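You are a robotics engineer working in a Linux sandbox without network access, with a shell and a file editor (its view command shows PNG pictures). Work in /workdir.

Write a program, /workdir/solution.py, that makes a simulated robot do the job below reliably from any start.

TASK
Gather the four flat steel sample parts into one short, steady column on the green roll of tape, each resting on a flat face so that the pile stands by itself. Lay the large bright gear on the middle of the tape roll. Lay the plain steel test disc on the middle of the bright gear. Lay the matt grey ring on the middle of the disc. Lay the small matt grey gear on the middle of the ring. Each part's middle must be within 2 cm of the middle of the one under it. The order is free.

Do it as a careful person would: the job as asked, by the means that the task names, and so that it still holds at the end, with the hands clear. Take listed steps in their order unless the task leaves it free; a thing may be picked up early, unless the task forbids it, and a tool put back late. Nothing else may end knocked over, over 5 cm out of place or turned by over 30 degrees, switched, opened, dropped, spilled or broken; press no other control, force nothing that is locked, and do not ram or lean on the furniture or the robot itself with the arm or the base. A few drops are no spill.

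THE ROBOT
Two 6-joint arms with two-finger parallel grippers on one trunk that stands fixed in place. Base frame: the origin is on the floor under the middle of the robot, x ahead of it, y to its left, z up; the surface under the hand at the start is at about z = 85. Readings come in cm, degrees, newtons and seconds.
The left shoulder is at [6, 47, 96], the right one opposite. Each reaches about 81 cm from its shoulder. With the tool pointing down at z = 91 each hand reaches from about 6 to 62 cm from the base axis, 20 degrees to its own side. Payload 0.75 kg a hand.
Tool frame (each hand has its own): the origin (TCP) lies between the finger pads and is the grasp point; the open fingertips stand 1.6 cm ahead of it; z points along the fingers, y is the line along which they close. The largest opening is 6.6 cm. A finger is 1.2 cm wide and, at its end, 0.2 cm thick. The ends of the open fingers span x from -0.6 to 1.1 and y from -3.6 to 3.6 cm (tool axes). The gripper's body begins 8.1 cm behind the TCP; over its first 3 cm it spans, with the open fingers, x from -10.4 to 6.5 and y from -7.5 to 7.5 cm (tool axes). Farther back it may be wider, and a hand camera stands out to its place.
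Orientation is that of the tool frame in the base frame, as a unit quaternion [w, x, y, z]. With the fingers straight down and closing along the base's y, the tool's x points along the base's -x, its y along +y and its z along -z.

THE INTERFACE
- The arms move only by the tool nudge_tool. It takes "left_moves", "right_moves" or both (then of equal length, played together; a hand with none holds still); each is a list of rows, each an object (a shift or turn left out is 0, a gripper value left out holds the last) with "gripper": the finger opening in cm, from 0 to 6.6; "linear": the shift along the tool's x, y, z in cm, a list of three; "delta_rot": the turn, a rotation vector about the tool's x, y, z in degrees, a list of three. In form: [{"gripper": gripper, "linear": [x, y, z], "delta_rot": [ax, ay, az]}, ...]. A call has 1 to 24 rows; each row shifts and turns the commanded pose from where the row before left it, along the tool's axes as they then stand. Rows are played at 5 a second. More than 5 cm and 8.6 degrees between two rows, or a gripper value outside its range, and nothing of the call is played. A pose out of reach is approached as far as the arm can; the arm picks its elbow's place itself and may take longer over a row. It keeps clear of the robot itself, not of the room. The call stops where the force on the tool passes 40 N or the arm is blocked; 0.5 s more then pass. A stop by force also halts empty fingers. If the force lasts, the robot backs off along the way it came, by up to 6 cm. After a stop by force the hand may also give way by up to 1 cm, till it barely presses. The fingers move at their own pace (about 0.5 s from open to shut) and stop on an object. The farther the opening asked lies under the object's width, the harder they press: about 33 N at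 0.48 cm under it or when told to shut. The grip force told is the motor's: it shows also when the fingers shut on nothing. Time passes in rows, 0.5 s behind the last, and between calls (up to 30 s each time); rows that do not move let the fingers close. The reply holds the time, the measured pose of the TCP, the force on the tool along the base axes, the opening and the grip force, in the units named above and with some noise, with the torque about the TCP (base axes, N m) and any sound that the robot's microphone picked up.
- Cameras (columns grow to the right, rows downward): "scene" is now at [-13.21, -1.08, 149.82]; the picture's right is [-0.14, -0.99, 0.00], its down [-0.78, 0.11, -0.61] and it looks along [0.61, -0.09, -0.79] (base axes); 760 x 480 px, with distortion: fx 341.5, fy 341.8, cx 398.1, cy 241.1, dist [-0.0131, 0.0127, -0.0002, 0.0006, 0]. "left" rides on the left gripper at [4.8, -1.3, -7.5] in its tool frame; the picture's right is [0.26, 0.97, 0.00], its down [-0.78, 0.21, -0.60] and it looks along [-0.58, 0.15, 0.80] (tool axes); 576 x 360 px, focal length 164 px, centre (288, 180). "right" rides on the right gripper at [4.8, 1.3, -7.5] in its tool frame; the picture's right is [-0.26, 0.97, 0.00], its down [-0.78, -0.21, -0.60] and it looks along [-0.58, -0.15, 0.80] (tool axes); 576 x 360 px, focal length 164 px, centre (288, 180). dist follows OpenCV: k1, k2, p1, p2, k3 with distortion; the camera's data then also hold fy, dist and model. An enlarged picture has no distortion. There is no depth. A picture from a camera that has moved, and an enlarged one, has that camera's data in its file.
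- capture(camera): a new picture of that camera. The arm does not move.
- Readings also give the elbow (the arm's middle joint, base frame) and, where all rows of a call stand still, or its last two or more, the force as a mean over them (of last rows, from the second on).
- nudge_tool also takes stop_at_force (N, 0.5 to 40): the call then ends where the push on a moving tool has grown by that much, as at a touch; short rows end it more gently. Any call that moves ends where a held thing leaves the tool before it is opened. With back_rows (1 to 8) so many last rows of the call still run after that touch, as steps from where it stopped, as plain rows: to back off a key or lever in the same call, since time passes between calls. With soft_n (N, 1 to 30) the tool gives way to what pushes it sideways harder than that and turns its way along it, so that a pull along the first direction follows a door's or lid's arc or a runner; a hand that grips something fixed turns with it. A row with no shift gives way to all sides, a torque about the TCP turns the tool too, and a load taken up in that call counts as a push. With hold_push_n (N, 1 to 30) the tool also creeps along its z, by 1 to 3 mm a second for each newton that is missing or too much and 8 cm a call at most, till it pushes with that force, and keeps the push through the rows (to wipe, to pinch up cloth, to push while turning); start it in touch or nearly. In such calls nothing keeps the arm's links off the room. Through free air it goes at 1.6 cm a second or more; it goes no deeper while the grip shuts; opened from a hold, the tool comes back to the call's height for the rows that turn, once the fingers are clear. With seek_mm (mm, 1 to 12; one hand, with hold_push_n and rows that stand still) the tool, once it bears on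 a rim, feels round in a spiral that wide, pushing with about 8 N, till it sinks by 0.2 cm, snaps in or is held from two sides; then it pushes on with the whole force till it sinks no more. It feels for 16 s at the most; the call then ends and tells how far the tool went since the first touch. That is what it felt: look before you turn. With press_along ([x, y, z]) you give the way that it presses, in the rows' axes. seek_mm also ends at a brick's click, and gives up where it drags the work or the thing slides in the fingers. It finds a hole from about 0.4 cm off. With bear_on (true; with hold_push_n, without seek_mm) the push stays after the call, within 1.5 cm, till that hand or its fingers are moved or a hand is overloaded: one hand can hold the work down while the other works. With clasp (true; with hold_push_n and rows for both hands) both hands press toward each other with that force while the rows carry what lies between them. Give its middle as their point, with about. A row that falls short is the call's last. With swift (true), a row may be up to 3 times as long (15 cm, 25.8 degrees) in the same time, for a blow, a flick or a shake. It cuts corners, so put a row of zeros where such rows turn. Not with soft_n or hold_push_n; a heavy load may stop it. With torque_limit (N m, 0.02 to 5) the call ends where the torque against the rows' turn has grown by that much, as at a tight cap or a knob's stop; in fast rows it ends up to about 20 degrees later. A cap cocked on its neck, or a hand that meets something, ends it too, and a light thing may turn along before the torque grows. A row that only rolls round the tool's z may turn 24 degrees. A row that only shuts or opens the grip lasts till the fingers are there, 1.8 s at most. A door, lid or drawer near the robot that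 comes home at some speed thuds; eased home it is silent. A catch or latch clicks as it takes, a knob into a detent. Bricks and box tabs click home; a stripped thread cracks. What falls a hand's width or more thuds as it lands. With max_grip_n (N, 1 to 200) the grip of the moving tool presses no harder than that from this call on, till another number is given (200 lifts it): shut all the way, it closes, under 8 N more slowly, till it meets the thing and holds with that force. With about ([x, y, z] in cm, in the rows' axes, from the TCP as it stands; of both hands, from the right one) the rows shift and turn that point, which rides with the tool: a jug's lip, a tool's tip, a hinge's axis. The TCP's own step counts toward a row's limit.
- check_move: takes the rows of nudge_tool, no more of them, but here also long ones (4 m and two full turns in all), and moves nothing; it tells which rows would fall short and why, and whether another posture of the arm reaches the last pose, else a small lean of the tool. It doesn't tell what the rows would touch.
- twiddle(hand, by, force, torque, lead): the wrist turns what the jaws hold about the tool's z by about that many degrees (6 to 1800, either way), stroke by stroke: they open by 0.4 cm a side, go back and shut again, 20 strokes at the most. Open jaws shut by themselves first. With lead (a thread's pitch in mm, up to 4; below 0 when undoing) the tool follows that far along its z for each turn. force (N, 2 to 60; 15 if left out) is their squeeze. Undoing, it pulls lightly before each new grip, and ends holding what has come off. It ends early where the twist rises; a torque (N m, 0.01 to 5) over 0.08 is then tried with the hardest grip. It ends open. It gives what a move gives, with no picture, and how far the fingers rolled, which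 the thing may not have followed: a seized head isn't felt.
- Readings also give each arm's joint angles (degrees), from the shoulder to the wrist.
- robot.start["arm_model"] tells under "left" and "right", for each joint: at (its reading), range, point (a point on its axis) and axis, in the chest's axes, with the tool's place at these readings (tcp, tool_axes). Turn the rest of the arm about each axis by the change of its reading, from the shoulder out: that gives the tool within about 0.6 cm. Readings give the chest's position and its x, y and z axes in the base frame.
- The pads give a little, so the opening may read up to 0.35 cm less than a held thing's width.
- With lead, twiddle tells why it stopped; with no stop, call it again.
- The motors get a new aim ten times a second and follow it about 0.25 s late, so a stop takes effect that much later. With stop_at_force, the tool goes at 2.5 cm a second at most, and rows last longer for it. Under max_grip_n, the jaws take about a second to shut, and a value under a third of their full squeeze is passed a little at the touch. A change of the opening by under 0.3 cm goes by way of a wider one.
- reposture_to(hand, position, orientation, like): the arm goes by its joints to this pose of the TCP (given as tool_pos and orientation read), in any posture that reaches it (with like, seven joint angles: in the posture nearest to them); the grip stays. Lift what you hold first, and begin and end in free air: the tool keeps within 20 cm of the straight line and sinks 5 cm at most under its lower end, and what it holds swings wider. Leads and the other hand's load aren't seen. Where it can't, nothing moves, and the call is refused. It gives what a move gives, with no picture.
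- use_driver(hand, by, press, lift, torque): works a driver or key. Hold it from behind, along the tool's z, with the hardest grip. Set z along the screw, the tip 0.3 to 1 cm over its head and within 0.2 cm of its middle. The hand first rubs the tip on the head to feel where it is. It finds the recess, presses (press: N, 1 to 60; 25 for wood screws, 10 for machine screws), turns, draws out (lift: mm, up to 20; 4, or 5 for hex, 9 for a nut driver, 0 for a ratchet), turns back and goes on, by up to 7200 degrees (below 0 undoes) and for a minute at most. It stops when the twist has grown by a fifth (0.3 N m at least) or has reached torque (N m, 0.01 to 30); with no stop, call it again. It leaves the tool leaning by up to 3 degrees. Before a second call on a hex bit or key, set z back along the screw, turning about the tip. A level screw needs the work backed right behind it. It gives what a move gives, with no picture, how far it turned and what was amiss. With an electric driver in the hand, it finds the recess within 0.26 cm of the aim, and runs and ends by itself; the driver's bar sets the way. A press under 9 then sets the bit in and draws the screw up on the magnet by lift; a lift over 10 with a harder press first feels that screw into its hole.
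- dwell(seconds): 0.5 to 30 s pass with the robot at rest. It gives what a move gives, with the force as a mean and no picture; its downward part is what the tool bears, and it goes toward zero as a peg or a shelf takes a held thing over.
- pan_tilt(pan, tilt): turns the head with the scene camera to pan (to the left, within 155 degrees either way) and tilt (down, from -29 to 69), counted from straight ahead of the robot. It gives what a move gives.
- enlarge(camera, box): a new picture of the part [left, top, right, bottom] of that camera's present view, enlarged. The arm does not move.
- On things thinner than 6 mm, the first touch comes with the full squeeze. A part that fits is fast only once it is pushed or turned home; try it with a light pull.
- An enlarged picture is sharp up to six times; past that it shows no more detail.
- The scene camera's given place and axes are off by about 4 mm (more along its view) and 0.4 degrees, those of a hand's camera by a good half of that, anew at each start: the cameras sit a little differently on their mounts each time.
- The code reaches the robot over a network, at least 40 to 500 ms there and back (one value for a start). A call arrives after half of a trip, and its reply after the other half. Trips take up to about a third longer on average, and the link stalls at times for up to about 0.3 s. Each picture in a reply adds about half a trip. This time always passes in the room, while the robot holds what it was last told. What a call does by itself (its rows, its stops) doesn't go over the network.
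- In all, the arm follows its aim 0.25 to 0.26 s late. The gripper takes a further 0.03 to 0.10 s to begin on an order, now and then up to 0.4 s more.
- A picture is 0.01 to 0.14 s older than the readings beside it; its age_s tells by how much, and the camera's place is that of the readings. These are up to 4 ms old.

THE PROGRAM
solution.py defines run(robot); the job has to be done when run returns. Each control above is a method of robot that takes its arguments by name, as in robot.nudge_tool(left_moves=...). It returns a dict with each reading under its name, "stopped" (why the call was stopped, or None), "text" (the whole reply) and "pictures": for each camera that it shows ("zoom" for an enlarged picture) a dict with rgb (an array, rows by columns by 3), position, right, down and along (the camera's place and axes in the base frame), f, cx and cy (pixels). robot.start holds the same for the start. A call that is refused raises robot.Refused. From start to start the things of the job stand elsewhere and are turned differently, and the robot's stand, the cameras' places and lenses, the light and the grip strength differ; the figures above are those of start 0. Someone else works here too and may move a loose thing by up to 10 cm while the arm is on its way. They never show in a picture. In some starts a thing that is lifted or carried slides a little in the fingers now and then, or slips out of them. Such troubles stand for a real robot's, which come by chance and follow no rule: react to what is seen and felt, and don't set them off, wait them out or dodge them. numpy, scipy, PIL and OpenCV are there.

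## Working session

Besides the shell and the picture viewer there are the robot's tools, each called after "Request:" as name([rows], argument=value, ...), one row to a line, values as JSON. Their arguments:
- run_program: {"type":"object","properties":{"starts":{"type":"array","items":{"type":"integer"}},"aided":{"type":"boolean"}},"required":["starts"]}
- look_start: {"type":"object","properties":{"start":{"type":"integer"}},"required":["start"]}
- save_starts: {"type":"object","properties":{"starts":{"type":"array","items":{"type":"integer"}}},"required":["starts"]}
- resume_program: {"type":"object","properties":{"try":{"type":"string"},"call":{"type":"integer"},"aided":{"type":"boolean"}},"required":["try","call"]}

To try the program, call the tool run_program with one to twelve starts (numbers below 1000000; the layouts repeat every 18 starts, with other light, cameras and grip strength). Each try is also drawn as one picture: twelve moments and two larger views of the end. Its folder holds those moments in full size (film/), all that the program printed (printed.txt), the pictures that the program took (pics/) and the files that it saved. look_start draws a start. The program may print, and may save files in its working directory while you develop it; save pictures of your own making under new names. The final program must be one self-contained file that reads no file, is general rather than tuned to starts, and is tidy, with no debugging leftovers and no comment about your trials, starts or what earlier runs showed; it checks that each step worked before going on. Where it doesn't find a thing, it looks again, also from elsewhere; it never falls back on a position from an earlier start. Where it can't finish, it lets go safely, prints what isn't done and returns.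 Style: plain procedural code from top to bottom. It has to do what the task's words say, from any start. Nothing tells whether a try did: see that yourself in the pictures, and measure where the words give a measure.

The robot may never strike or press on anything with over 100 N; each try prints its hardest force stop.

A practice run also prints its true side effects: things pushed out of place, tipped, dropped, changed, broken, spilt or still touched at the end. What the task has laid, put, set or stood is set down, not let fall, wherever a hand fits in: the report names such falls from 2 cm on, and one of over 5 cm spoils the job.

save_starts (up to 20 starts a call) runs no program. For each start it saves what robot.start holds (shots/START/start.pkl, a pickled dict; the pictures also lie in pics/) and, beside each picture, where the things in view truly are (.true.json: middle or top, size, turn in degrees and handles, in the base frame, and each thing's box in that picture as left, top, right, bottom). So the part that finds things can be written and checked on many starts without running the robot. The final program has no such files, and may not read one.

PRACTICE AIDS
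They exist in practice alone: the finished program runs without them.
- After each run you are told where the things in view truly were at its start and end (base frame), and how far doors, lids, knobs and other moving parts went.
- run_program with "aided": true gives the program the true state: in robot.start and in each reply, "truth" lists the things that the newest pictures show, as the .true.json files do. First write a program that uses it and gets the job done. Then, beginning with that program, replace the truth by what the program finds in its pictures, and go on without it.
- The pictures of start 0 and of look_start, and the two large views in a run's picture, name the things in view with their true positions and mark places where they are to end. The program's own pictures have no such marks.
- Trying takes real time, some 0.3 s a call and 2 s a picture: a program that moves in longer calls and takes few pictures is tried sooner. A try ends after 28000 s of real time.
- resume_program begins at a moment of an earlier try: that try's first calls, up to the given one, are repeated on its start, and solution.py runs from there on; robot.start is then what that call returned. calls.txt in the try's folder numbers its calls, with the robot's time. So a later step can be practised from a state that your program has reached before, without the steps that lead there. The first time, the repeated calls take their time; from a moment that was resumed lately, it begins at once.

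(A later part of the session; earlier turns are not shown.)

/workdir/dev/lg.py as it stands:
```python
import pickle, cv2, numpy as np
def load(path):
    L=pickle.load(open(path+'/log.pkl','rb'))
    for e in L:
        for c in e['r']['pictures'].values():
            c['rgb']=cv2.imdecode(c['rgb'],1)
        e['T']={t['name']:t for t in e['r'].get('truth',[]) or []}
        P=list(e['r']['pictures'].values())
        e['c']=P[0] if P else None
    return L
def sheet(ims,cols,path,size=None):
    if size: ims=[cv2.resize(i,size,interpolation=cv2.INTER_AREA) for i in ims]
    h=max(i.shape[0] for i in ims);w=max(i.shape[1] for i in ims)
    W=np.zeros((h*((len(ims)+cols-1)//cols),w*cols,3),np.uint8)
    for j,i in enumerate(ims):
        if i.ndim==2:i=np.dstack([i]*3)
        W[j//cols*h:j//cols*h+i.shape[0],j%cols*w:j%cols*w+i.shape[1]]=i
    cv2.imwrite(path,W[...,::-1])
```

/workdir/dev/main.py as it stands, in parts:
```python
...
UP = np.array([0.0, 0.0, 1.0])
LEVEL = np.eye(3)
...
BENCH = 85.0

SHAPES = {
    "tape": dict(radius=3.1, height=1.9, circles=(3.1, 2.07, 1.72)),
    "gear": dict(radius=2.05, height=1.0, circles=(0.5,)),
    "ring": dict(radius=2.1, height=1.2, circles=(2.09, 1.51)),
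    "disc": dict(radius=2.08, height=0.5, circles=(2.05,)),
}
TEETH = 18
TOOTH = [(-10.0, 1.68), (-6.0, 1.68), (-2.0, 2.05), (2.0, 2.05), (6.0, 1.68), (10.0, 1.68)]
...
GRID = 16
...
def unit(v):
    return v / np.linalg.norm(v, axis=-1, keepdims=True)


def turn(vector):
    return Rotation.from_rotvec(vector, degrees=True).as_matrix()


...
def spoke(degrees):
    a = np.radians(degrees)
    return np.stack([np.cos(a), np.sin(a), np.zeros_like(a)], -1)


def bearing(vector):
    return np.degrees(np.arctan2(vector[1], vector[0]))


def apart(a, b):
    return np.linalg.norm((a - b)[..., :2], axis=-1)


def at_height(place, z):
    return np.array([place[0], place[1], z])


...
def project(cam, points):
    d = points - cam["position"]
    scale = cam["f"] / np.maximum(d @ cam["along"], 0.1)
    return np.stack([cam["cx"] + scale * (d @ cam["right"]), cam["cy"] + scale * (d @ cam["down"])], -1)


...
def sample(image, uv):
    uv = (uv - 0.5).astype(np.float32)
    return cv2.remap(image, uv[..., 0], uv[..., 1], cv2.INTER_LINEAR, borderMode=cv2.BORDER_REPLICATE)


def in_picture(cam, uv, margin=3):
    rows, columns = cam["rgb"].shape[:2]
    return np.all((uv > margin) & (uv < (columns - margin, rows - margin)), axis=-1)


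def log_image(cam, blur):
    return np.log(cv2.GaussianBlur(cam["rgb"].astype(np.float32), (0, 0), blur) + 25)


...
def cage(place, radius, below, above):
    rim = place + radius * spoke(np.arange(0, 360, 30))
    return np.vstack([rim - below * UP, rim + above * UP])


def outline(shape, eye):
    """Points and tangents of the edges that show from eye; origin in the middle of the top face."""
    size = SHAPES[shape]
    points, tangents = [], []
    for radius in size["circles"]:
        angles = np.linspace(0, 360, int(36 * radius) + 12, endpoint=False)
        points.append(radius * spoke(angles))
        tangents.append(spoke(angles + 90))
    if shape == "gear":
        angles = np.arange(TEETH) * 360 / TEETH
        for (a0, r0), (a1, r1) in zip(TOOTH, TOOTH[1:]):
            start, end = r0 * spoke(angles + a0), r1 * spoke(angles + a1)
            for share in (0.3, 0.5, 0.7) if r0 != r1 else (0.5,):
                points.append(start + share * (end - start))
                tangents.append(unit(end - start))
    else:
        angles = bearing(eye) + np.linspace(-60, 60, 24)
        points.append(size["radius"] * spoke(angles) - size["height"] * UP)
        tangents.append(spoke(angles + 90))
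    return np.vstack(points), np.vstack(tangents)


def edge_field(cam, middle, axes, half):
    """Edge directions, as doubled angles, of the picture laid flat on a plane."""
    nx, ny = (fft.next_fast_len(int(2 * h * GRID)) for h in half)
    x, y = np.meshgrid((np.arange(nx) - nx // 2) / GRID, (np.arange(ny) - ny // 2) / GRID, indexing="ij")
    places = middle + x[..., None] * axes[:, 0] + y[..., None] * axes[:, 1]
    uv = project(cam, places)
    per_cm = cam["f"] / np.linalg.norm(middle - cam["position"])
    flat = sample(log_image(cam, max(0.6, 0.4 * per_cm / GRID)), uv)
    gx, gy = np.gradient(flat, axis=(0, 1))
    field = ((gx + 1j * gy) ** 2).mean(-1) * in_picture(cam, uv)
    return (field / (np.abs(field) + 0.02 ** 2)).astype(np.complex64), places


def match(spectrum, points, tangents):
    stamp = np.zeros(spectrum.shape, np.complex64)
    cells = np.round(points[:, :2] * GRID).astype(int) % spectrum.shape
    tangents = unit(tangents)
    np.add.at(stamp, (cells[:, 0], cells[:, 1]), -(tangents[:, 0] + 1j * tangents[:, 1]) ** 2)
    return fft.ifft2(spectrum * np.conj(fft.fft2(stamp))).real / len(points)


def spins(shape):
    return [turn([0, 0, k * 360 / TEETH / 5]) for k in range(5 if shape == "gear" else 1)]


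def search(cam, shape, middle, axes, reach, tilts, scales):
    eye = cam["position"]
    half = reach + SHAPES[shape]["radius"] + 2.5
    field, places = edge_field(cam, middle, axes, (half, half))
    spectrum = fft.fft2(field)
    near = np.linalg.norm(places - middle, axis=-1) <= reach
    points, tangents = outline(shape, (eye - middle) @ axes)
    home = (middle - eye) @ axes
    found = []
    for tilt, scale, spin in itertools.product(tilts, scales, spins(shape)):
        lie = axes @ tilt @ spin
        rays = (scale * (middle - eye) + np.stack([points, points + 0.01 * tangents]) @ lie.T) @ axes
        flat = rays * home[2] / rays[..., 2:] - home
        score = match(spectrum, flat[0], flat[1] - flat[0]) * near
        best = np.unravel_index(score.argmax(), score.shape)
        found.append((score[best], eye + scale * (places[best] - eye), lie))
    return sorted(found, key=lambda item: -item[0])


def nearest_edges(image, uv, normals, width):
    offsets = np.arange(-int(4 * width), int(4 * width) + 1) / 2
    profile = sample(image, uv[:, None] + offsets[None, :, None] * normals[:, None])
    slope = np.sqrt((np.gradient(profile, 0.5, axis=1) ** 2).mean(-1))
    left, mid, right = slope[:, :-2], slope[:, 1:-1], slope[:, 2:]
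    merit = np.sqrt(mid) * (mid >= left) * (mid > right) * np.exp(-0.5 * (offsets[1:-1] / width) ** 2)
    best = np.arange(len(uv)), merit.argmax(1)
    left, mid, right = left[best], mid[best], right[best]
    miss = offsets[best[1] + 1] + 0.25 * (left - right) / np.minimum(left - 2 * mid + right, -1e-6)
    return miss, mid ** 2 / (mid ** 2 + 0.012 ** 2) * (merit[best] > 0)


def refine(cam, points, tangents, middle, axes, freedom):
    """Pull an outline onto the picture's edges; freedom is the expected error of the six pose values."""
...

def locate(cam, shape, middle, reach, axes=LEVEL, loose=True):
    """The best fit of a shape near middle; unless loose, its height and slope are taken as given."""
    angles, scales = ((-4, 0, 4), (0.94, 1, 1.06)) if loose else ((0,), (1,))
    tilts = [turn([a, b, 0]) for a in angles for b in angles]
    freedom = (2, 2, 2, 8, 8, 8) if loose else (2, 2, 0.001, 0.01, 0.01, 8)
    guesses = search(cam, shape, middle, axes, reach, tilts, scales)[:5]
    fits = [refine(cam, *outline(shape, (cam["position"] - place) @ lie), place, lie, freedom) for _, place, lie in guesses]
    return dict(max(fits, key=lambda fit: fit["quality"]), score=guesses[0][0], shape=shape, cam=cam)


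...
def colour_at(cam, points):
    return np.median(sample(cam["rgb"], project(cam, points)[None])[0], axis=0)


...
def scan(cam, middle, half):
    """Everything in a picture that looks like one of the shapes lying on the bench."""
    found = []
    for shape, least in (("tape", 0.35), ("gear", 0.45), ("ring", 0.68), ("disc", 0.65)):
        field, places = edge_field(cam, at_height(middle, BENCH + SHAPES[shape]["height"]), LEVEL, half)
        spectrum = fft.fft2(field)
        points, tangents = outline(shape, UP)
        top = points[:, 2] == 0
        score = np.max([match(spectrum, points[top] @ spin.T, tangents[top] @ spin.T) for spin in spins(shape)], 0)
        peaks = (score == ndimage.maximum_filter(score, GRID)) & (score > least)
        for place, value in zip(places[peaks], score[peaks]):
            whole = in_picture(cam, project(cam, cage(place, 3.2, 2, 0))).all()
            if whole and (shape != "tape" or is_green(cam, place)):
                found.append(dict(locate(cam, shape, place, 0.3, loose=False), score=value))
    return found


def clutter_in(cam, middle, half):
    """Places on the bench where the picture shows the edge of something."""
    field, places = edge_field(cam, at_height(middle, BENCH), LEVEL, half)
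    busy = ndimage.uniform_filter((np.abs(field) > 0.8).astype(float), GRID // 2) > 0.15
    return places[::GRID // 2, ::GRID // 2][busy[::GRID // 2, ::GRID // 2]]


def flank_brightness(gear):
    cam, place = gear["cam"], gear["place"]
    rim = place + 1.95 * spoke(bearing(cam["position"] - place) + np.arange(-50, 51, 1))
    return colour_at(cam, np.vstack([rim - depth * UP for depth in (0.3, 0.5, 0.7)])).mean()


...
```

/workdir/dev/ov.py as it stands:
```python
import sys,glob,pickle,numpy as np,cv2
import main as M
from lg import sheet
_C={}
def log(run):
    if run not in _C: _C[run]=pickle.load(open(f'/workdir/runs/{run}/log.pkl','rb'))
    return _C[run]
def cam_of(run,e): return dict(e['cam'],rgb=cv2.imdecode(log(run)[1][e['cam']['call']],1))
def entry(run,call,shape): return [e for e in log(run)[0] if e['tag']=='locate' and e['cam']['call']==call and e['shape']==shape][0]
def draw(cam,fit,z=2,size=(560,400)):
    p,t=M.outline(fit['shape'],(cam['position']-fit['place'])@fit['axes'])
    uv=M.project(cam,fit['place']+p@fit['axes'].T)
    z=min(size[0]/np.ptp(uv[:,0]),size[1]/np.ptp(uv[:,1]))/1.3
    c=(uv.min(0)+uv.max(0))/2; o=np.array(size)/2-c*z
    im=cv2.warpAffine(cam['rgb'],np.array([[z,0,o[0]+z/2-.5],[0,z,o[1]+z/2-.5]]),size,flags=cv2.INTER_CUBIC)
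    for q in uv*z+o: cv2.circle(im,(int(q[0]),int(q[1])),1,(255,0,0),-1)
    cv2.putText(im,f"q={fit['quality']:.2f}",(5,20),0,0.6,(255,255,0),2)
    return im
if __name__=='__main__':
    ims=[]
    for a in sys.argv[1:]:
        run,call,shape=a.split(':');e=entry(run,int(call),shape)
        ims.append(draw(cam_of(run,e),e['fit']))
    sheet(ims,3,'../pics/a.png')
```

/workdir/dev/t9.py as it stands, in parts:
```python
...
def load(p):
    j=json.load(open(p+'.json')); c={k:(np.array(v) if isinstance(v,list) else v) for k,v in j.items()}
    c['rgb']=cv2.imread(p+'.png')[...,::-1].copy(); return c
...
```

View /workdir/pics/a.png

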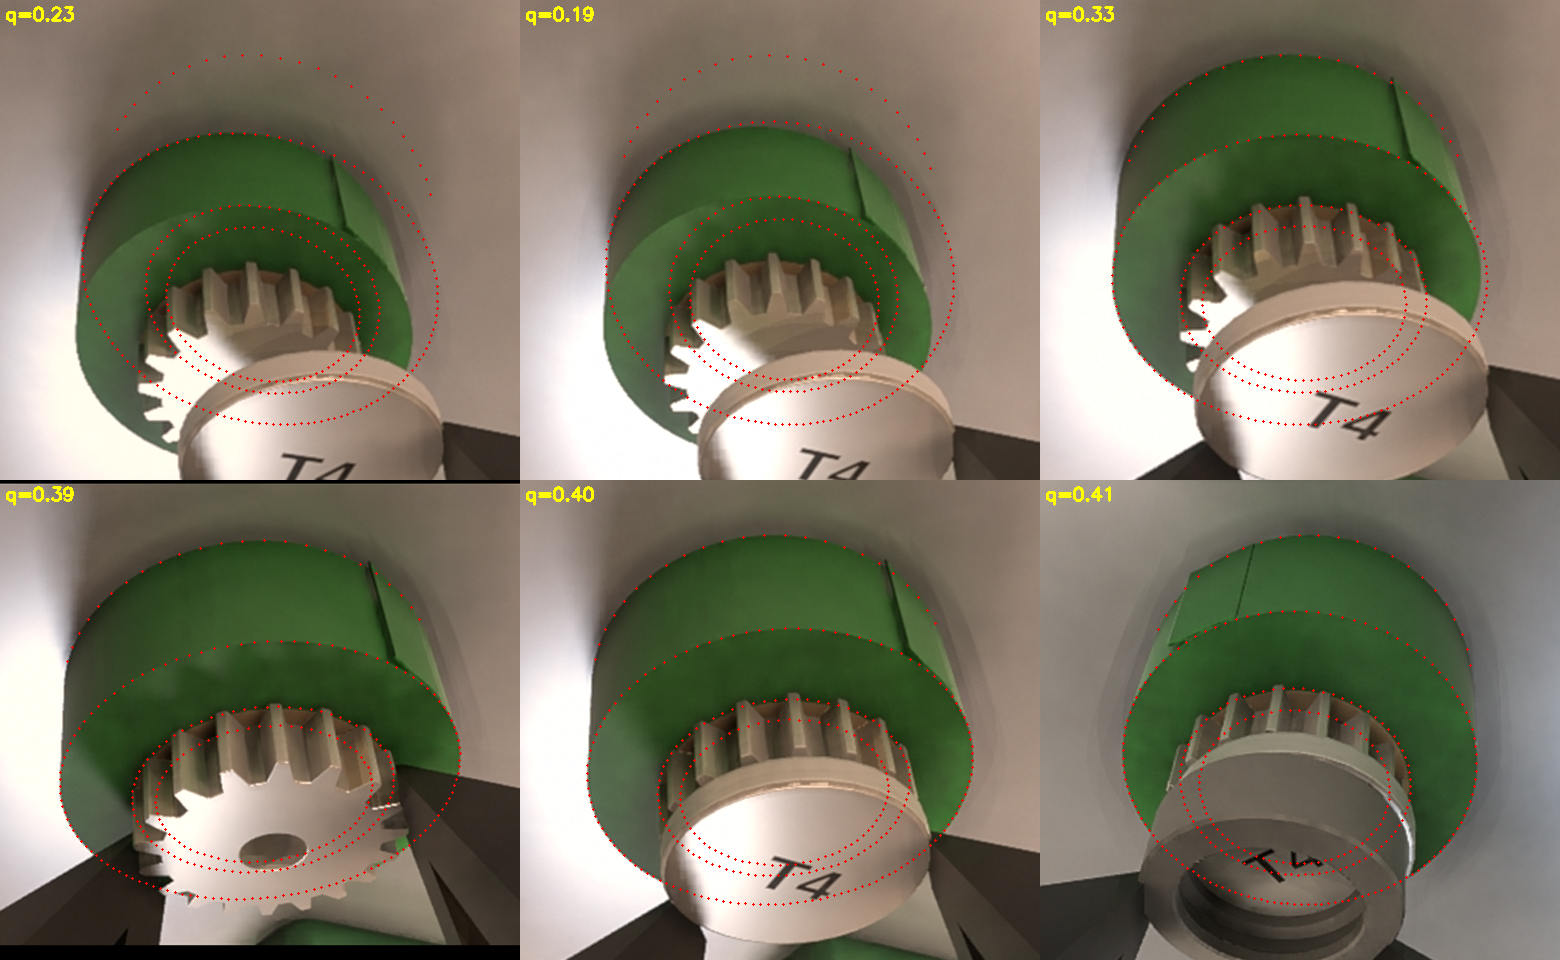

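```bash
cd /workdir/dev; cat > mkset.py <<'E'
# gather all hand-camera locate calls and bench views into a compact data set
import glob,pickle,sys,os
for r in sorted(sum((glob.glob(f'../runs/{p}_*') for p in sys.argv[1:]),[])):
    L,P=pickle.load(open(r+'/log.pkl','rb'))
    for e in L:
        if e['tag']=='locate': e['fit'].pop('cam',None)
    pickle.dump((L,P),open(r+'/log.pkl','wb'))
E
python3 mkset.py 006 007; du -sh ../runs/006_start7/log.pkl
cat > t11.py <<'E'
import glob,random
from ov import *
ims=[];random.seed(1)
for shape in ('ring','disc'):
  for r in random.sample(sorted(glob.glob('../runs/00[67]_*')),3):
    r=r.split('/')[-1]
    E=[e for e in log(r)[0] if e['tag']=='locate' and e['loose'] and e['shape']==shape and e['fit']['quality']>0.4]
    e=E[random.choice([1,2,3])];c=cam_of(r,e)
    ims.append(draw(c,e['fit'],size=(520,460)))
sheet(ims,3,'../pics/a.png')
E
python3 t11.py
```

```text
16M	../runs/006_start7/log.pklTraceback (most recent call last):
  File "/workdir/dev/t11.py", line 8, in <module>
    e=E[random.choice([1,2,3])];c=cam_of(r,e)
      ~^^^^^^^^^^^^^^^^^^^^^^^^
IndexError: list index out of range
```

View /workdir/pics/a.png

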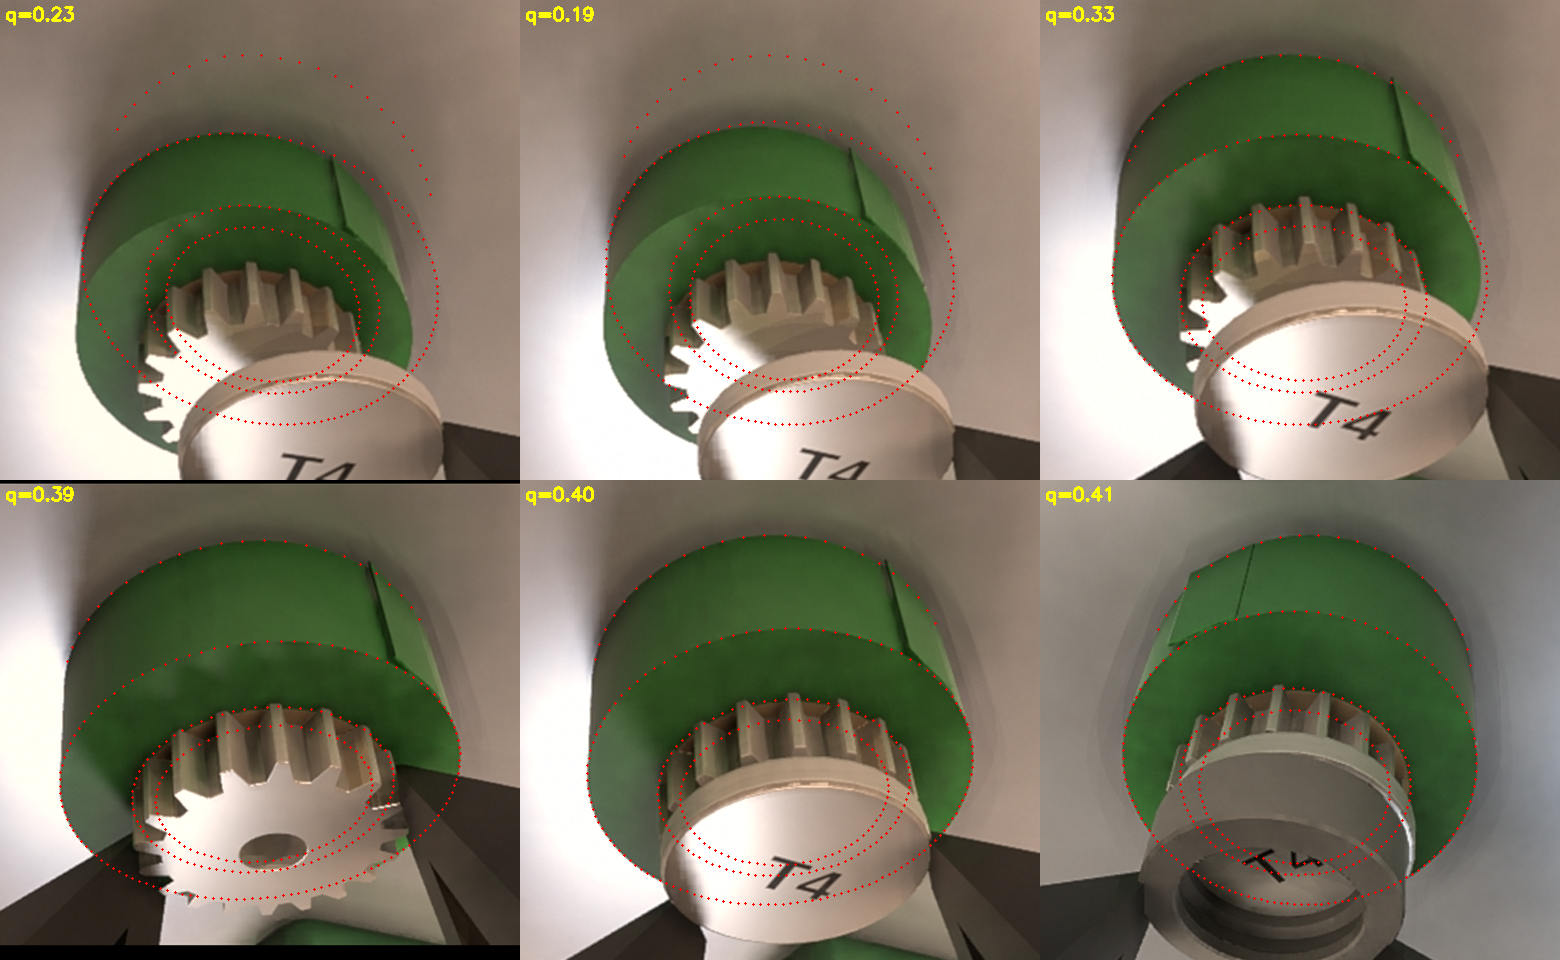

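```bash
cd /workdir/dev; sed -i 's/00\[67\]_/006_/' t11.py; python3 t11.py
```

```text
(no output)
```

View /workdir/pics/a.png

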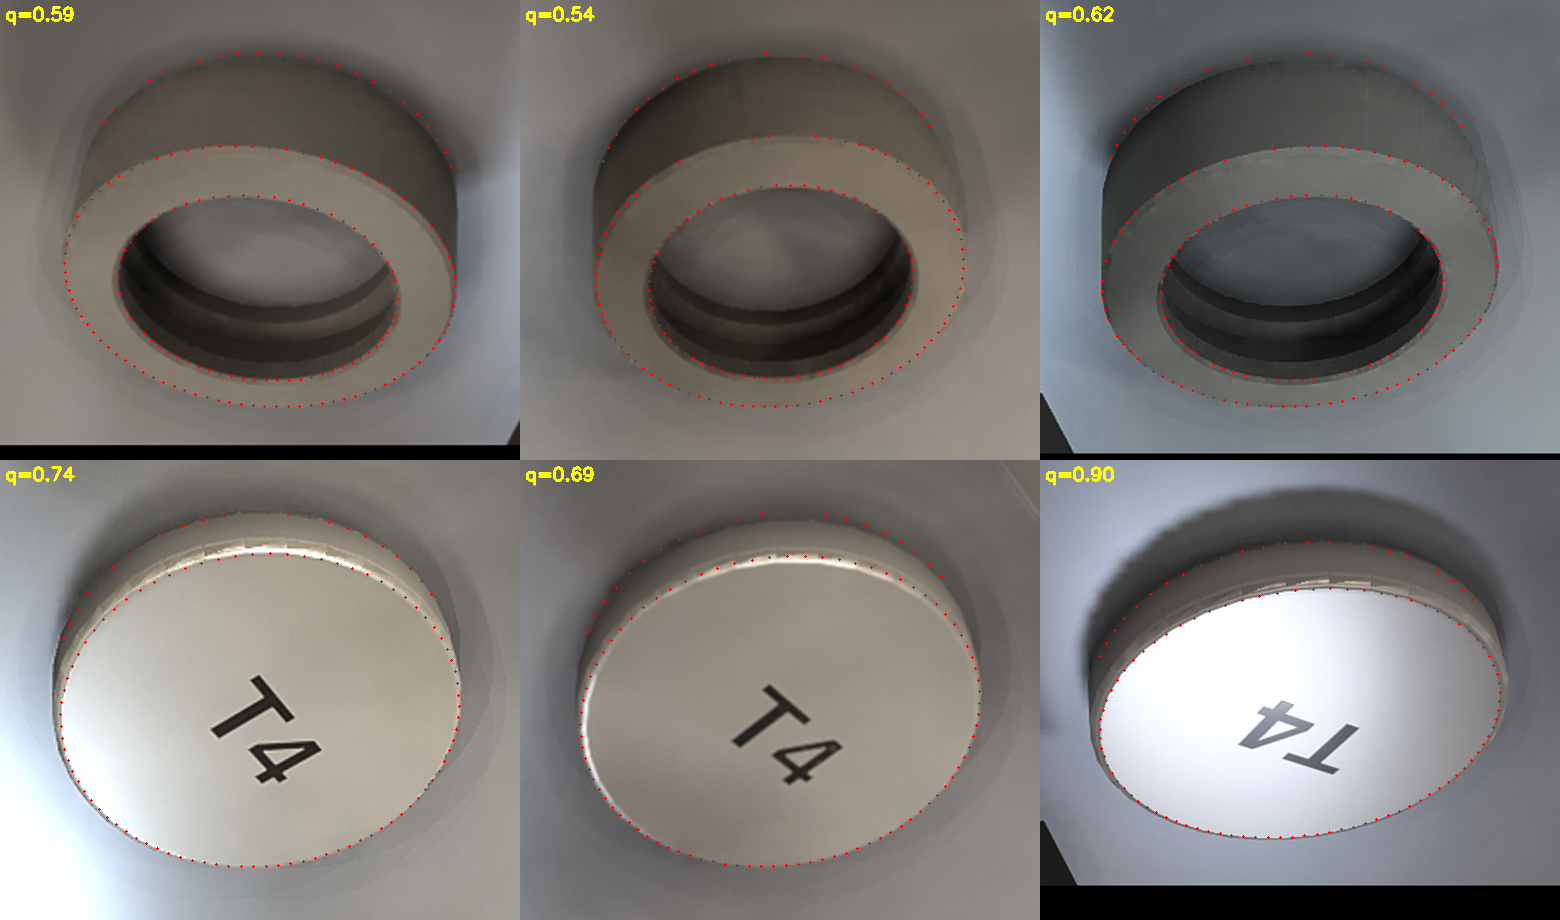

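```bash
cd /workdir/dev; cat > t12.py <<'E'
import glob,random
from ov import *
from collections import defaultdict
from scipy.signal import find_peaks
P=defaultdict(list)
for r in sorted(glob.glob('../runs/006_*')):
    r=r.split('/')[-1]
    L=log(r)[0]
    tapecalls={e['cam']['call'] for e in L if e['tag']=='locate' and e['shape']=='tape' and e['loose']}
    for e in L:
        if e['tag']!='locate' or not e['loose'] or e['fit']['quality']<0.36 or e['shape']=='gear': continue
        if e['shape']!='tape' and e['cam']['call'] in tapecalls: continue
        c=cam_of(r,e);f=e['fit']
        if np.linalg.norm(c['position']-f['place'])>15: continue
        eye=(c['position']-f['place'])@f['axes'];b=M.bearing(eye);im=M.log_image(c,0.7)
        def prof(name,ang,rr,dd,x):
            pts=M.spoke(b+ang)[:,None]*(rr*np.ones_like(x))[None,:,None]-(dd*np.ones_like(x))[None,:,None]*M.UP
            v=M.sample(im,M.project(c,f['place']+pts@f['axes'].T))
            g=np.sqrt((np.gradient(v,axis=1)**2).mean(-1));P[e['shape'],name].append((x,np.sqrt(g).mean(0)))
        R=M.SHAPES[e['shape']]['radius'];H=M.SHAPES[e['shape']]['height']
        d=np.arange(-.3,H+.4,.01);rr=np.arange(1.2,R+.3,.01)
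        prof('outer wall',np.arange(-45,46,3),R,d,d)
        prof('top near',np.arange(-45,46,3),rr,0,rr);prof('top far',180+np.arange(-45,46,3),rr,0,rr);prof('top side',np.r_[80:110:3,-110:-80:3],rr,0,rr)
        if e['shape']=='ring': prof('inner wall',180+np.arange(-30,31,3),1.5,d,d)
for k in sorted(P):
    x=P[k][0][0];g=np.mean([a[1] for a in P[k]],0)**2
    i=find_peaks(g,prominence=g.max()*.04)[0];print(k,len(P[k]),[(round(float(x[j]),2),round(float(g[j])*1000,1)) for j in i])
E
python3 t12.py
```

```text
('disc', 'outer wall') 75 [(-0.03, 47.5), (0.49, 19.4)]
('disc', 'top far') 75 [(2.05, 28.1)]
('disc', 'top near') 75 [(2.05, 68.1), (2.1, 33.0)]
('disc', 'top side') 75 [(2.05, 65.2)]
('ring', 'inner wall') 67 [(0.02, 79.8), (0.28, 44.6), (0.67, 13.9), (0.89, 35.4), (1.15, 38.5)]
('ring', 'outer wall') 67 [(-0.1, 7.3), (0.0, 50.4), (1.16, 16.3)]
('ring', 'top far') 67 [(1.47, 47.4), (1.6, 15.9), (2.1, 9.3)]
('ring', 'top near') 67 [(1.49, 33.5), (2.0, 7.0), (2.1, 56.1)]
('ring', 'top side') 67 [(1.5, 73.1), (1.58, 25.7), (2.1, 26.9)]
('tape', 'outer wall') 163 [(0.0, 15.3), (1.9, 24.2)]
('tape', 'top far') 163 [(1.7, 3.5), (2.07, 3.3), (3.11, 2.9)]
('tape', 'top near') 163 [(1.73, 27.0), (2.04, 73.6), (3.1, 30.0)]
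('tape', 'top side') 163 [(1.74, 9.3), (2.06, 18.3), (3.1, 77.3)]
```

```bash
cd /workdir/dev; python3 - <<'E'
import re
s=open('main.py').read()
a=s.index('SHAPES = {');b=s.index('TEETH = 18')
s=s[:a]+'''# Rims are the circular edges of a shape, each as its radius and its depth under the top face.
SHAPES = {
    "tape": dict(radius=3.1, height=1.9, rims=[(3.1, 0), (3.1, 1.9)]),
    "core": dict(radius=3.1, height=1.9, rims=[(2.06, 0), (1.73, 0), (1.73, 1.9)]),
    "gear": dict(radius=2.05, height=1.0, rims=[(0.5, 0)]),
    "ring": dict(radius=2.1, height=1.2, rims=[(2.1, 0), (2.1, 1.15), (1.5, 0), (1.5, 0.28), (1.5, 0.89), (1.5, 1.15)]),
    "disc": dict(radius=2.1, height=0.5, rims=[(2.05, 0), (2.1, 0.47)]),
}
'''+s[b:]
a=s.index('def outline(');b=s.index('def edge_field')
s=s[:a]+'''def outline(shape, eye):
    """Points and tangents of the edges that show from eye; origin in the middle of the top face."""
    size = SHAPES[shape]
    side = np.degrees(np.arccos(size["radius"] / max(np.hypot(*eye[:2]), size["radius"])))
    points, tangents = [], []
    for radius, depth in size["rims"]:
        angles = np.linspace(-180, 180, int(36 * radius) + 12, endpoint=False)
        rim = radius * spoke(bearing(eye) + angles) - depth * UP
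        if depth == 0:
            shown = abs(angles) <= (125 if shape == "tape" else 180)
        elif radius == size["radius"]:
            shown = abs(angles) < side
        else:
            shown = apart(rim + (eye - rim) * depth / (eye[2] + depth), 0) < radius - 0.1
        points.append(rim[shown])
        tangents.append(spoke(bearing(eye) + angles[shown] + 90))
    if shape == "gear":
        angles = np.arange(TEETH) * 360 / TEETH
        for (a0, r0), (a1, r1) in zip(TOOTH, TOOTH[1:]):
            start, end = r0 * spoke(angles + a0), r1 * spoke(angles + a1)
            for share in (0.3, 0.5, 0.7) if r0 != r1 else (0.5,):
                points.append(start + share * (end - start))
                tangents.append(unit(end - start))
    elif shape != "core" and side > 0:
        for depth in np.arange(0.2, size["height"] - 0.15, 0.2):
            points.append(size["radius"] * spoke(bearing(eye) + np.array([-side, side])) - depth * UP)
            tangents.append([UP, UP])
    return np.vstack(points), np.vstack(tangents)


'''+s[b:]
open('main.py','w').write(s)
E
cat > bench1.py <<'E'
# refit all logged hand-camera sightings with perturbed priors; report disagreement
import glob,random,sys,importlib
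from ov import *
from collections import defaultdict
from multiprocessing import Pool
M=importlib.import_module(sys.argv[1]); shapes=sys.argv[2].split(',')
np.set_printoptions(precision=2,suppress=True,linewidth=200)
def job(r):
    cv2.setNumThreads(1)
    out=[];L=log(r)[0];rng=np.random.default_rng(0)
    tapecalls={e['cam']['call'] for e in L if e['tag']=='locate' and e['shape']=='tape' and e['loose']}
    for e in L:
        if e['tag']!='locate' or not e['loose'] or e['fit']['quality']<0.3 or e['shape'] not in shapes: continue
        if rng.random()>0.4 and e['reach']<2.9: continue
        c=cam_of(r,e);f=e['fit'];fits=[]
        for k in range(3):
            d=rng.uniform(-1,1,3)*(0.45*e['reach'],0.45*e['reach'],0.15*e['reach']);t=M.turn(np.r_[rng.uniform(-4,4,2),0])
            fits.append(M.locate(c,e['shape'],f['place']+d,e['reach'],t@f['axes']))
        b=max(fits,key=lambda x:x['quality'])
        kind=e['shape']+(' held' if e['shape']!='tape' and e['cam']['call'] in tapecalls else ' far' if e['reach']>2.9 else '')
        for x in fits: out.append((kind,r,e['cam']['call'],x['quality'],np.linalg.norm(x['place']-b['place']),np.degrees(np.arccos(min(1,x['axes'][:,2]@b['axes'][:,2]))),np.linalg.norm(x['place']-f['place']),np.degrees(np.arccos(min(1,x['axes'][:,2]@f['axes'][:,2])))))
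    _C.clear();return out
from ov import _C
R=[r.split('/')[-1] for r in sorted(glob.glob('../runs/00[679]_*'))]
O=sum(Pool(2).map(job,R),[])
for k in sorted({o[0] for o in O}):
    A=np.array([o[3:] for o in O if o[0]==k]);print(k.ljust(10),len(A),'q',np.percentile(A[:,0],[0,2,50]),'d',np.percentile(A[:,1],[90,99,100]),'tilt',np.percentile(A[:,2],[90,99,100]),'vs old',np.percentile(A[:,3],[50,99]),np.percentile(A[:,4],[50,99]),'bad',((A[:,1]>.3)|(A[:,2]>3)).sum())
print([f'{o[1]}:{o[2]}:{o[0]} {o[3]:.2f} {o[4]:.1f} {o[5]:.0f}' for o in O if o[4]>.3 or o[5]>3][:20])
E
export OMP_NUM_THREADS=1 OPENBLAS_NUM_THREADS=1; time python3 bench1.py main_v2 tape,ring,disc; python3 bench1.py main tape,ring,disc
```

```text
disc       183 q [0.6  0.65 0.75] d [0.08 0.19 0.24] tilt [0.95 2.04 2.45] vs old [0.01 0.22] [0.07 2.12] bad 0
disc far   93 q [0.52 0.53 0.61] d [0.1  0.31 0.33] tilt [2.15 5.04 6.41] vs old [0.03 0.35] [0.48 4.26] bad 5
disc held  69 q [0.6  0.61 0.71] d [0.01 0.01 0.01] tilt [1.91 2.28 2.32] vs old [0.   0.01] [0.05 2.28] bad 0
ring       171 q [0.48 0.49 0.57] d [0.02 0.3  0.43] tilt [0.13 5.04 5.7 ] vs old [0.01 0.33] [0.06 4.97] bad 3
ring far   84 q [0.55 0.55 0.63] d [0.03 0.06 0.06] tilt [0.34 0.51 0.54] vs old [0.01 0.07] [0.13 0.61] bad 0
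ring held  66 q [0.49 0.49 0.52] d [0.02 0.43 0.43] tilt [2.65 4.94 4.99] vs old [0.01 0.42] [0.43 4.97] bad 2
tape       168 q [0.35 0.37 0.4 ] d [0.   0.01 0.18] tilt [0.06 0.18 1.84] vs old [0.   0.02] [0.03 0.19] bad 0
tape far   219 q [0.21 0.25 0.43] d [0.01 0.98 4.15] tilt [ 0.15  7.63 11.  ] vs old [0.   0.98] [0.05 7.58] bad 10
['006_start10:104:tape far 0.33 0.3 6', '006_start10:104:tape far 0.33 0.2 5', '006_start11:50:tape far 0.22 1.0 5', '006_start11:83:ring held 0.52 0.4 5', '006_start11:83:ring held 0.51 0.4 5', '006_start13:49:tape far 0.21 0.6 7', '006_start15:101:tape far 0.31 0.1 4', '006_start15:101:tape far 0.32 3.0 8', '006_start16:106:tape far 0.23 0.8 6', '006_start16:131:tape far 0.27 4.2 6', '006_start7:37:disc far 0.57 0.3 3', '007_start20:108:ring 0.48 0.3 6', '007_start21:35:disc far 0.61 0.3 5', '007_start21:59:disc far 0.55 0.3 6', '007_start24:37:disc far 0.52 0.3 4', '007_start24:51:tape far 0.21 0.3 8', '007_start24:73:ring 0.57 0.4 5', '007_start24:187:ring 0.55 0.4 5', '007_start26:38:disc far 0.52 0.1 3', '009_start28:68:tape far 0.22 0.4 11']
disc       183 q [0.6  0.66 0.75] d [0.03 0.15 0.2 ] tilt [0.21 1.31 1.64] vs old [0.02 0.23] [0.14 1.92] bad 0
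disc far   93 q [0.48 0.49 0.58] d [0.12 0.23 0.31] tilt [2.05 6.1  6.81] vs old [0.06 0.33] [1.32 6.2 ] bad 5
disc held  69 q [0.64 0.65 0.72] d [0.01 0.01 0.01] tilt [1.97 2.27 2.3 ] vs old [0.01 0.03] [0.07 2.28] bad 0
ring       171 q [0.43 0.64 0.72] d [0.01 0.36 0.47] tilt [0.04 3.93 5.12] vs old [0.06 0.48] [0.39 4.79] bad 3
ring far   84 q [0.59 0.6  0.67] d [0.01 0.02 0.02] tilt [0.13 0.18 0.19] vs old [0.06 0.14] [0.42 1.25] bad 0
ring held  66 q [0.55 0.55 0.64] d [0.01 0.02 0.02] tilt [2.34 2.74 2.74] vs old [0.07 0.52] [0.63 4.43] bad 0
tape       168 q [0.69 0.7  0.77] d [0.   0.01 0.01] tilt [0.06 0.09 0.11] vs old [0.   0.01] [0.07 0.22] bad 0
tape far   219 q [0.44 0.64 0.74] d [0.01 0.01 3.84] tilt [0.09 0.14 2.98] vs old [0.01 0.02] [0.11 1.09] bad 1
['006_start13:35:disc far 0.55 0.2 7', '006_start15:37:disc far 0.50 0.1 4', '006_start15:101:tape far 0.44 3.8 3', '007_start20:108:ring 0.43 0.5 3', '007_start24:37:disc far 0.51 0.3 6', '007_start24:187:ring 0.43 0.4 5', '007_start24:187:ring 0.43 0.4 5', '007_start26:71:disc far 0.50 0.2 3', '007_start26:71:disc far 0.52 0.2 3']
real	0m30.457s
user	0m52.378s
sys	0m6.892s
```

```bash
cd /workdir/dev; python3 - <<'E'
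s=open('main.py').read()
a=s.index('def search(');b=s.index('def nearest_edges')
s=s[:a]+'''def search(cam, shape, middle, axes, reach, tilts, scales):
    """For each tilt the best match of the outline, as score, place and axes; best first."""
    eye = cam["position"]
    half = reach + SHAPES[shape]["radius"] + 2.5
    field, places = edge_field(cam, middle, axes, (half, half))
    spectrum = fft.fft2(field)
    near = np.linalg.norm(places - middle, axis=-1) <= reach
    if shape == "tape":
        near &= has_green_flank(cam, places)
    home = (middle - eye) @ axes
    found = []
    for tilt in tilts:
        points, tangents = outline(shape, (eye - middle) @ axes @ tilt)
        matches = []
        for scale, spin in itertools.product(scales, spins(shape)):
            lie = axes @ tilt @ spin
            rays = (scale * (middle - eye) + np.stack([points, points + 0.01 * tangents]) @ lie.T) @ axes
            flat = rays * home[2] / rays[..., 2:] - home
            score = match(spectrum, flat[0], flat[1] - flat[0]) * near
            best = np.unravel_index(score.argmax(), score.shape)
            matches.append((score[best], eye + scale * (places[best] - eye), lie))
        found.append(max(matches, key=lambda item: item[0]))
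    return sorted(found, key=lambda item: -item[0])


'''+s[b:]
a=s.index('def locate(');b=s.index('def clutter_in')
s=s[:a]+'''def locate(cam, shape, middle, reach, axes=LEVEL, tilt=0, spread=0):
    """The best fit of a shape near middle, tilted by up to tilt, and up to spread steps nearer or farther."""
    angles = np.arange(-tilt, tilt + 1, 4)
    tilts = [turn([a, b, 0]) for a in angles for b in angles if np.hypot(a, b) < tilt + 2]
    guesses = search(cam, shape, middle, axes, reach, tilts, 1.05 ** np.arange(-spread, spread + 1))[:9]
    freedom = (2, 2, 2 if spread else 0.001) + (8 if tilt else 0.01,) * 2 + (8,)
    fits = [refine(cam, *outline(shape, (cam["position"] - place) @ lie), place, lie, freedom) for _, place, lie in guesses]
    return dict(max(fits, key=lambda fit: fit["quality"]), score=guesses[0][0], shape=shape, cam=cam)


# Looking over the bench

def scan(cam, middle, half):
    """Everything in a picture that looks like one of the shapes lying on the bench."""
    found = []
    for shape, least, reach in (("tape", 0.2, 2), ("gear", 0.45, 0.3), ("ring", 0.68, 0.3), ("disc", 0.65, 0.3)):
        field, places = edge_field(cam, at_height(middle, BENCH + SHAPES[shape]["height"]), LEVEL, half)
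        spectrum = fft.fft2(field)
        points, tangents = outline(shape, cam["position"] - middle)
        top = points[:, 2] == 0
        score = np.max([match(spectrum, points[top] @ spin.T, tangents[top] @ spin.T) for spin in spins(shape)], 0)
        peaks = (score == ndimage.maximum_filter(score, GRID)) & (score > least)
        if shape == "tape":
            peaks &= has_green_flank(cam, places)
        for place, value in zip(places[peaks], score[peaks]):
            if in_picture(cam, project(cam, cage(place, 3.2, 2, 0))).all():
                found.append(dict(locate(cam, shape, place, reach), score=value))
    return found


'''+s[b:]
s=s.replace('''def spins(shape):''','''def has_green_flank(cam, places):
    """Whether the picture is green where a roll of tape at each of these places would show its flank."""
    red, green, blue = np.moveaxis(cv2.GaussianBlur(cam["rgb"].astype(np.float32), (0, 0), 1.5), -1, 0)
    greens = (green > 1.15 * np.maximum(red, blue)).astype(np.float32)
    front = bearing(cam["position"] - places.mean((0, 1)))
    flank = SHAPES["tape"]["radius"] * spoke(front + np.arange(-50, 51, 25)) - UP
    return np.mean([sample(greens, project(cam, places + point)) for point in flank], 0) > 0.3


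def spins(shape):''')
s=s.replace('''    return colour_at(cam, np.vstack([rim - depth * UP for depth in (0.3, 0.5, 0.7)])).mean()''','''    flank = np.stack([rim - depth * UP for depth in (0.3, 0.5, 0.7)])
    return np.median(sample(cam["rgb"], project(cam, flank)), axis=(0, 1)).mean()''')
s=s.replace(', loose=False','')
open('main.py','w').write(s)
E
sed -i "s/e\['reach'\],t@f\['axes'\]))/e['reach'],t@f['axes'],*((8,2) if e['reach']>2.9 else (4,1))))/" bench1.py
export OMP_NUM_THREADS=1 OPENBLAS_NUM_THREADS=1; time python3 bench1.py main tape,ring,disc,gear
```

```text
disc       180 q [0.61 0.66 0.76] d [0.01 0.13 0.16] tilt [0.18 1.34 2.17] vs old [0.02 0.17] [0.14 1.98] bad 0
disc far   93 q [0.49 0.5  0.58] d [0.09 0.26 0.38] tilt [2.15 6.86 7.04] vs old [0.05 0.34] [0.9  6.24] bad 6
disc held  84 q [0.64 0.64 0.72] d [0.01 0.03 0.04] tilt [1.57 2.41 2.42] vs old [0.01 0.31] [0.  5.4] bad 0
gear       207 q [0.67 0.69 0.77] d [0.   0.01 0.02] tilt [0.03 0.06 0.08] vs old [0.   0.01] [0.01 0.06] bad 0
gear far   153 q [0.53 0.55 0.69] d [0.03 0.07 0.07] tilt [0.36 0.87 1.02] vs old [0.01 0.07] [0.16 0.97] bad 0
gear held  183 q [0.52 0.59 0.69] d [0.01 0.04 0.05] tilt [2.5  3.01 3.12] vs old [0.   0.04] [0.68 3.01] bad 2
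ring       147 q [0.63 0.64 0.72] d [0.01 0.01 0.01] tilt [0.04 0.07 0.08] vs old [0.05 0.49] [0.39 4.57] bad 0
ring far   84 q [0.59 0.6  0.67] d [0.01 0.02 0.03] tilt [0.12 0.21 0.23] vs old [0.06 0.14] [0.42 1.26] bad 0
ring held  69 q [0.41 0.51 0.63] d [0.01 0.1  0.28] tilt [1.97 3.47 6.34] vs old [0.06 0.54] [0.74 5.02] bad 1
tape       195 q [0.69 0.71 0.79] d [0.   0.01 0.01] tilt [0.06 0.12 0.15] vs old [0.   0.01] [0.06 0.83] bad 0
tape far   219 q [0.35 0.65 0.74] d [0.   0.01 1.4 ] tilt [0.09 0.24 6.99] vs old [0.01 2.21] [0.12 1.06] bad 2
['006_start13:35:disc far 0.55 0.4 3', '006_start15:101:tape far 0.35 1.4 6', '006_start15:101:tape far 0.40 1.4 7', '006_start8:49:gear held 0.67 0.0 3', '006_start8:49:gear held 0.66 0.0 3', '007_start20:124:ring held 0.41 0.3 6', '007_start21:59:disc far 0.56 0.3 7', '007_start26:38:disc far 0.49 0.1 4', '007_start26:38:disc far 0.49 0.1 4', '009_start28:54:disc far 0.51 0.2 7', '009_start28:54:disc far 0.51 0.0 3']
real	2m1.879s
user	3m41.792s
sys	0m17.513s
```

```bash
cd /workdir/dev; python3 - <<'E'
from ov import *
ims=[]
for r,n,s in (('006_start15',101,'tape'),('007_start20',124,'ring'),('009_start28',54,'disc')):
    e=entry(r,n,s);c=cam_of(r,e);print(e['middle'],e['fit']['place'])
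    f=M.locate(c,s,e['middle'],e['reach'],e['axes'],8,2);print(f['place'],f['score'])
    ims+=[c['rgb'],draw(c,e['fit'],size=(480,360)),draw(c,f,size=(480,360))]
sheet(ims,3,'../pics/a.png')
E
grep -E "#(99|10[0-9]) " ../runs/006_start15/printed.txt | cut -c1-250
```

```text
[45.99339492 -5.3079637  86.69732267] [45.02406669 -5.90721914 86.6754833 ]
[47.78979813 -3.82146413 85.01454995] 0.68876594
[44.97767882 -5.82546912 89.02194173] [44.78980048 -5.78422541 89.10274488]
[44.5623672  -5.5128954  89.39566401] 0.6490356
[ 33.39984513 -16.77958459  85.5000013 ] [ 33.90892715 -16.90065313  85.2409384 ]
[ 33.76716811 -17.03121966  85.27270607] 0.82603145
  #99 t=135.0 right w=3.68 g=33.1 F=[-1.0, -2.5, -0.9] []
  #100 move right True to [46.26 -5.11 92.09] err [-0.    0.03  0.09] rot [ 0.1 -0.  -0.2] elbow 74 w=3.68
  #101 fit gear s=0.68 q=0.60 at [46.24 -5.06 93.02] d=[-0.02  0.02  0.03] tilt=[-0.1   0.17] 
  #101 fit tape s=0.41 q=0.36 at [45.02 -5.91 86.68] d=[-0.97 -0.6  -0.02] tilt=[ 1.19 -0.04] it[45.0, -6.0, 85.9]/0 bg[45.1, -5.8, 87.4]/0 td[45.2, -5.8, 88.1]/0 mr[45.2, -5.8, 89.0]/0 mg[46.2, -5.0, 92.7]/1
  #102 move right True to [45.28 -5.77 91.4 ] err [-0.02  0.04 -0.16] rot [-0.1 -0.  -0.2] elbow 78 w=3.68
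  #103 fit gear s=0.72 q=0.66 at [45.26 -5.71 92.1 ] d=[-0.    0.05  0.05] tilt=[-0.09  0.2 ] 
  #103 fit tape s=0.45 q=0.44 at [45.15 -5.95 86.7 ] d=[ 0.01 -0.04  0.05] tilt=[-1.04 -0.8 ] it[45.0, -6.0, 85.9]/0 bg[45.1, -5.8, 87.4]/0 td[45.2, -5.8, 88.1]/0 mr[45.2, -5.8, 89.0]/0 mg[45.3, -5.7, 91.7]/1
  #104 move right True to [45.21 -5.86 90.07] err [ 0.01  0.   -0.04] rot [-0.1  0.  -0.1] elbow 81 w=3.68
  #105 fit gear s=0.72 q=0.63 at [45.21 -5.84 90.89] d=[-0.    0.06  0.04] tilt=[-0.1   0.06] 
  #105 fit tape s=0.34 q=0.42 at [45.08 -6.03 86.7 ] d=[ 0.01 -0.02 -0.01] tilt=[ 0.04 -0.11] it[45.0, -6.0, 85.9]/0 bg[45.1, -5.8, 87.4]/0 td[45.2, -5.8, 88.1]/0 mr[45.2, -5.8, 89.0]/0 mg[45.2, -5.8, 90.5]/0
  #106 move right True to [45.22 -5.89 89.43] err [0.06 0.08 0.2 ] rot [ 0.1 -0.3  0.1] elbow 82 w=3.68
  #107 fit gear s=0.72 q=0.64 at [45.26 -5.81 90.51] d=[-0.02  0.04  0.06] tilt=[-0.32 -0.24] 
  #107 fit tape s=0.35 q=0.42 at [45.09 -6.03 86.7 ] d=[0.   0.   0.01] tilt=[-0.03 -0.02] it[45.0, -6.0, 85.9]/0 bg[45.1, -5.8, 87.4]/0 td[45.2, -5.8, 88.1]/0 mr[45.3, -5.8, 89.0]/0 mg[45.2, -5.7, 90.1]/1
  #108 t=148.4 right w=6.6 g=0.2 F=[-2.1, 0.1, -1.0] []
  #109 move right True to [ 40.   -44.17  99.  ] err [ 0.06 -0.1   0.2 ] rot [ 0.3 -0.3 -0.5] elbow 122 w=6.6
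```

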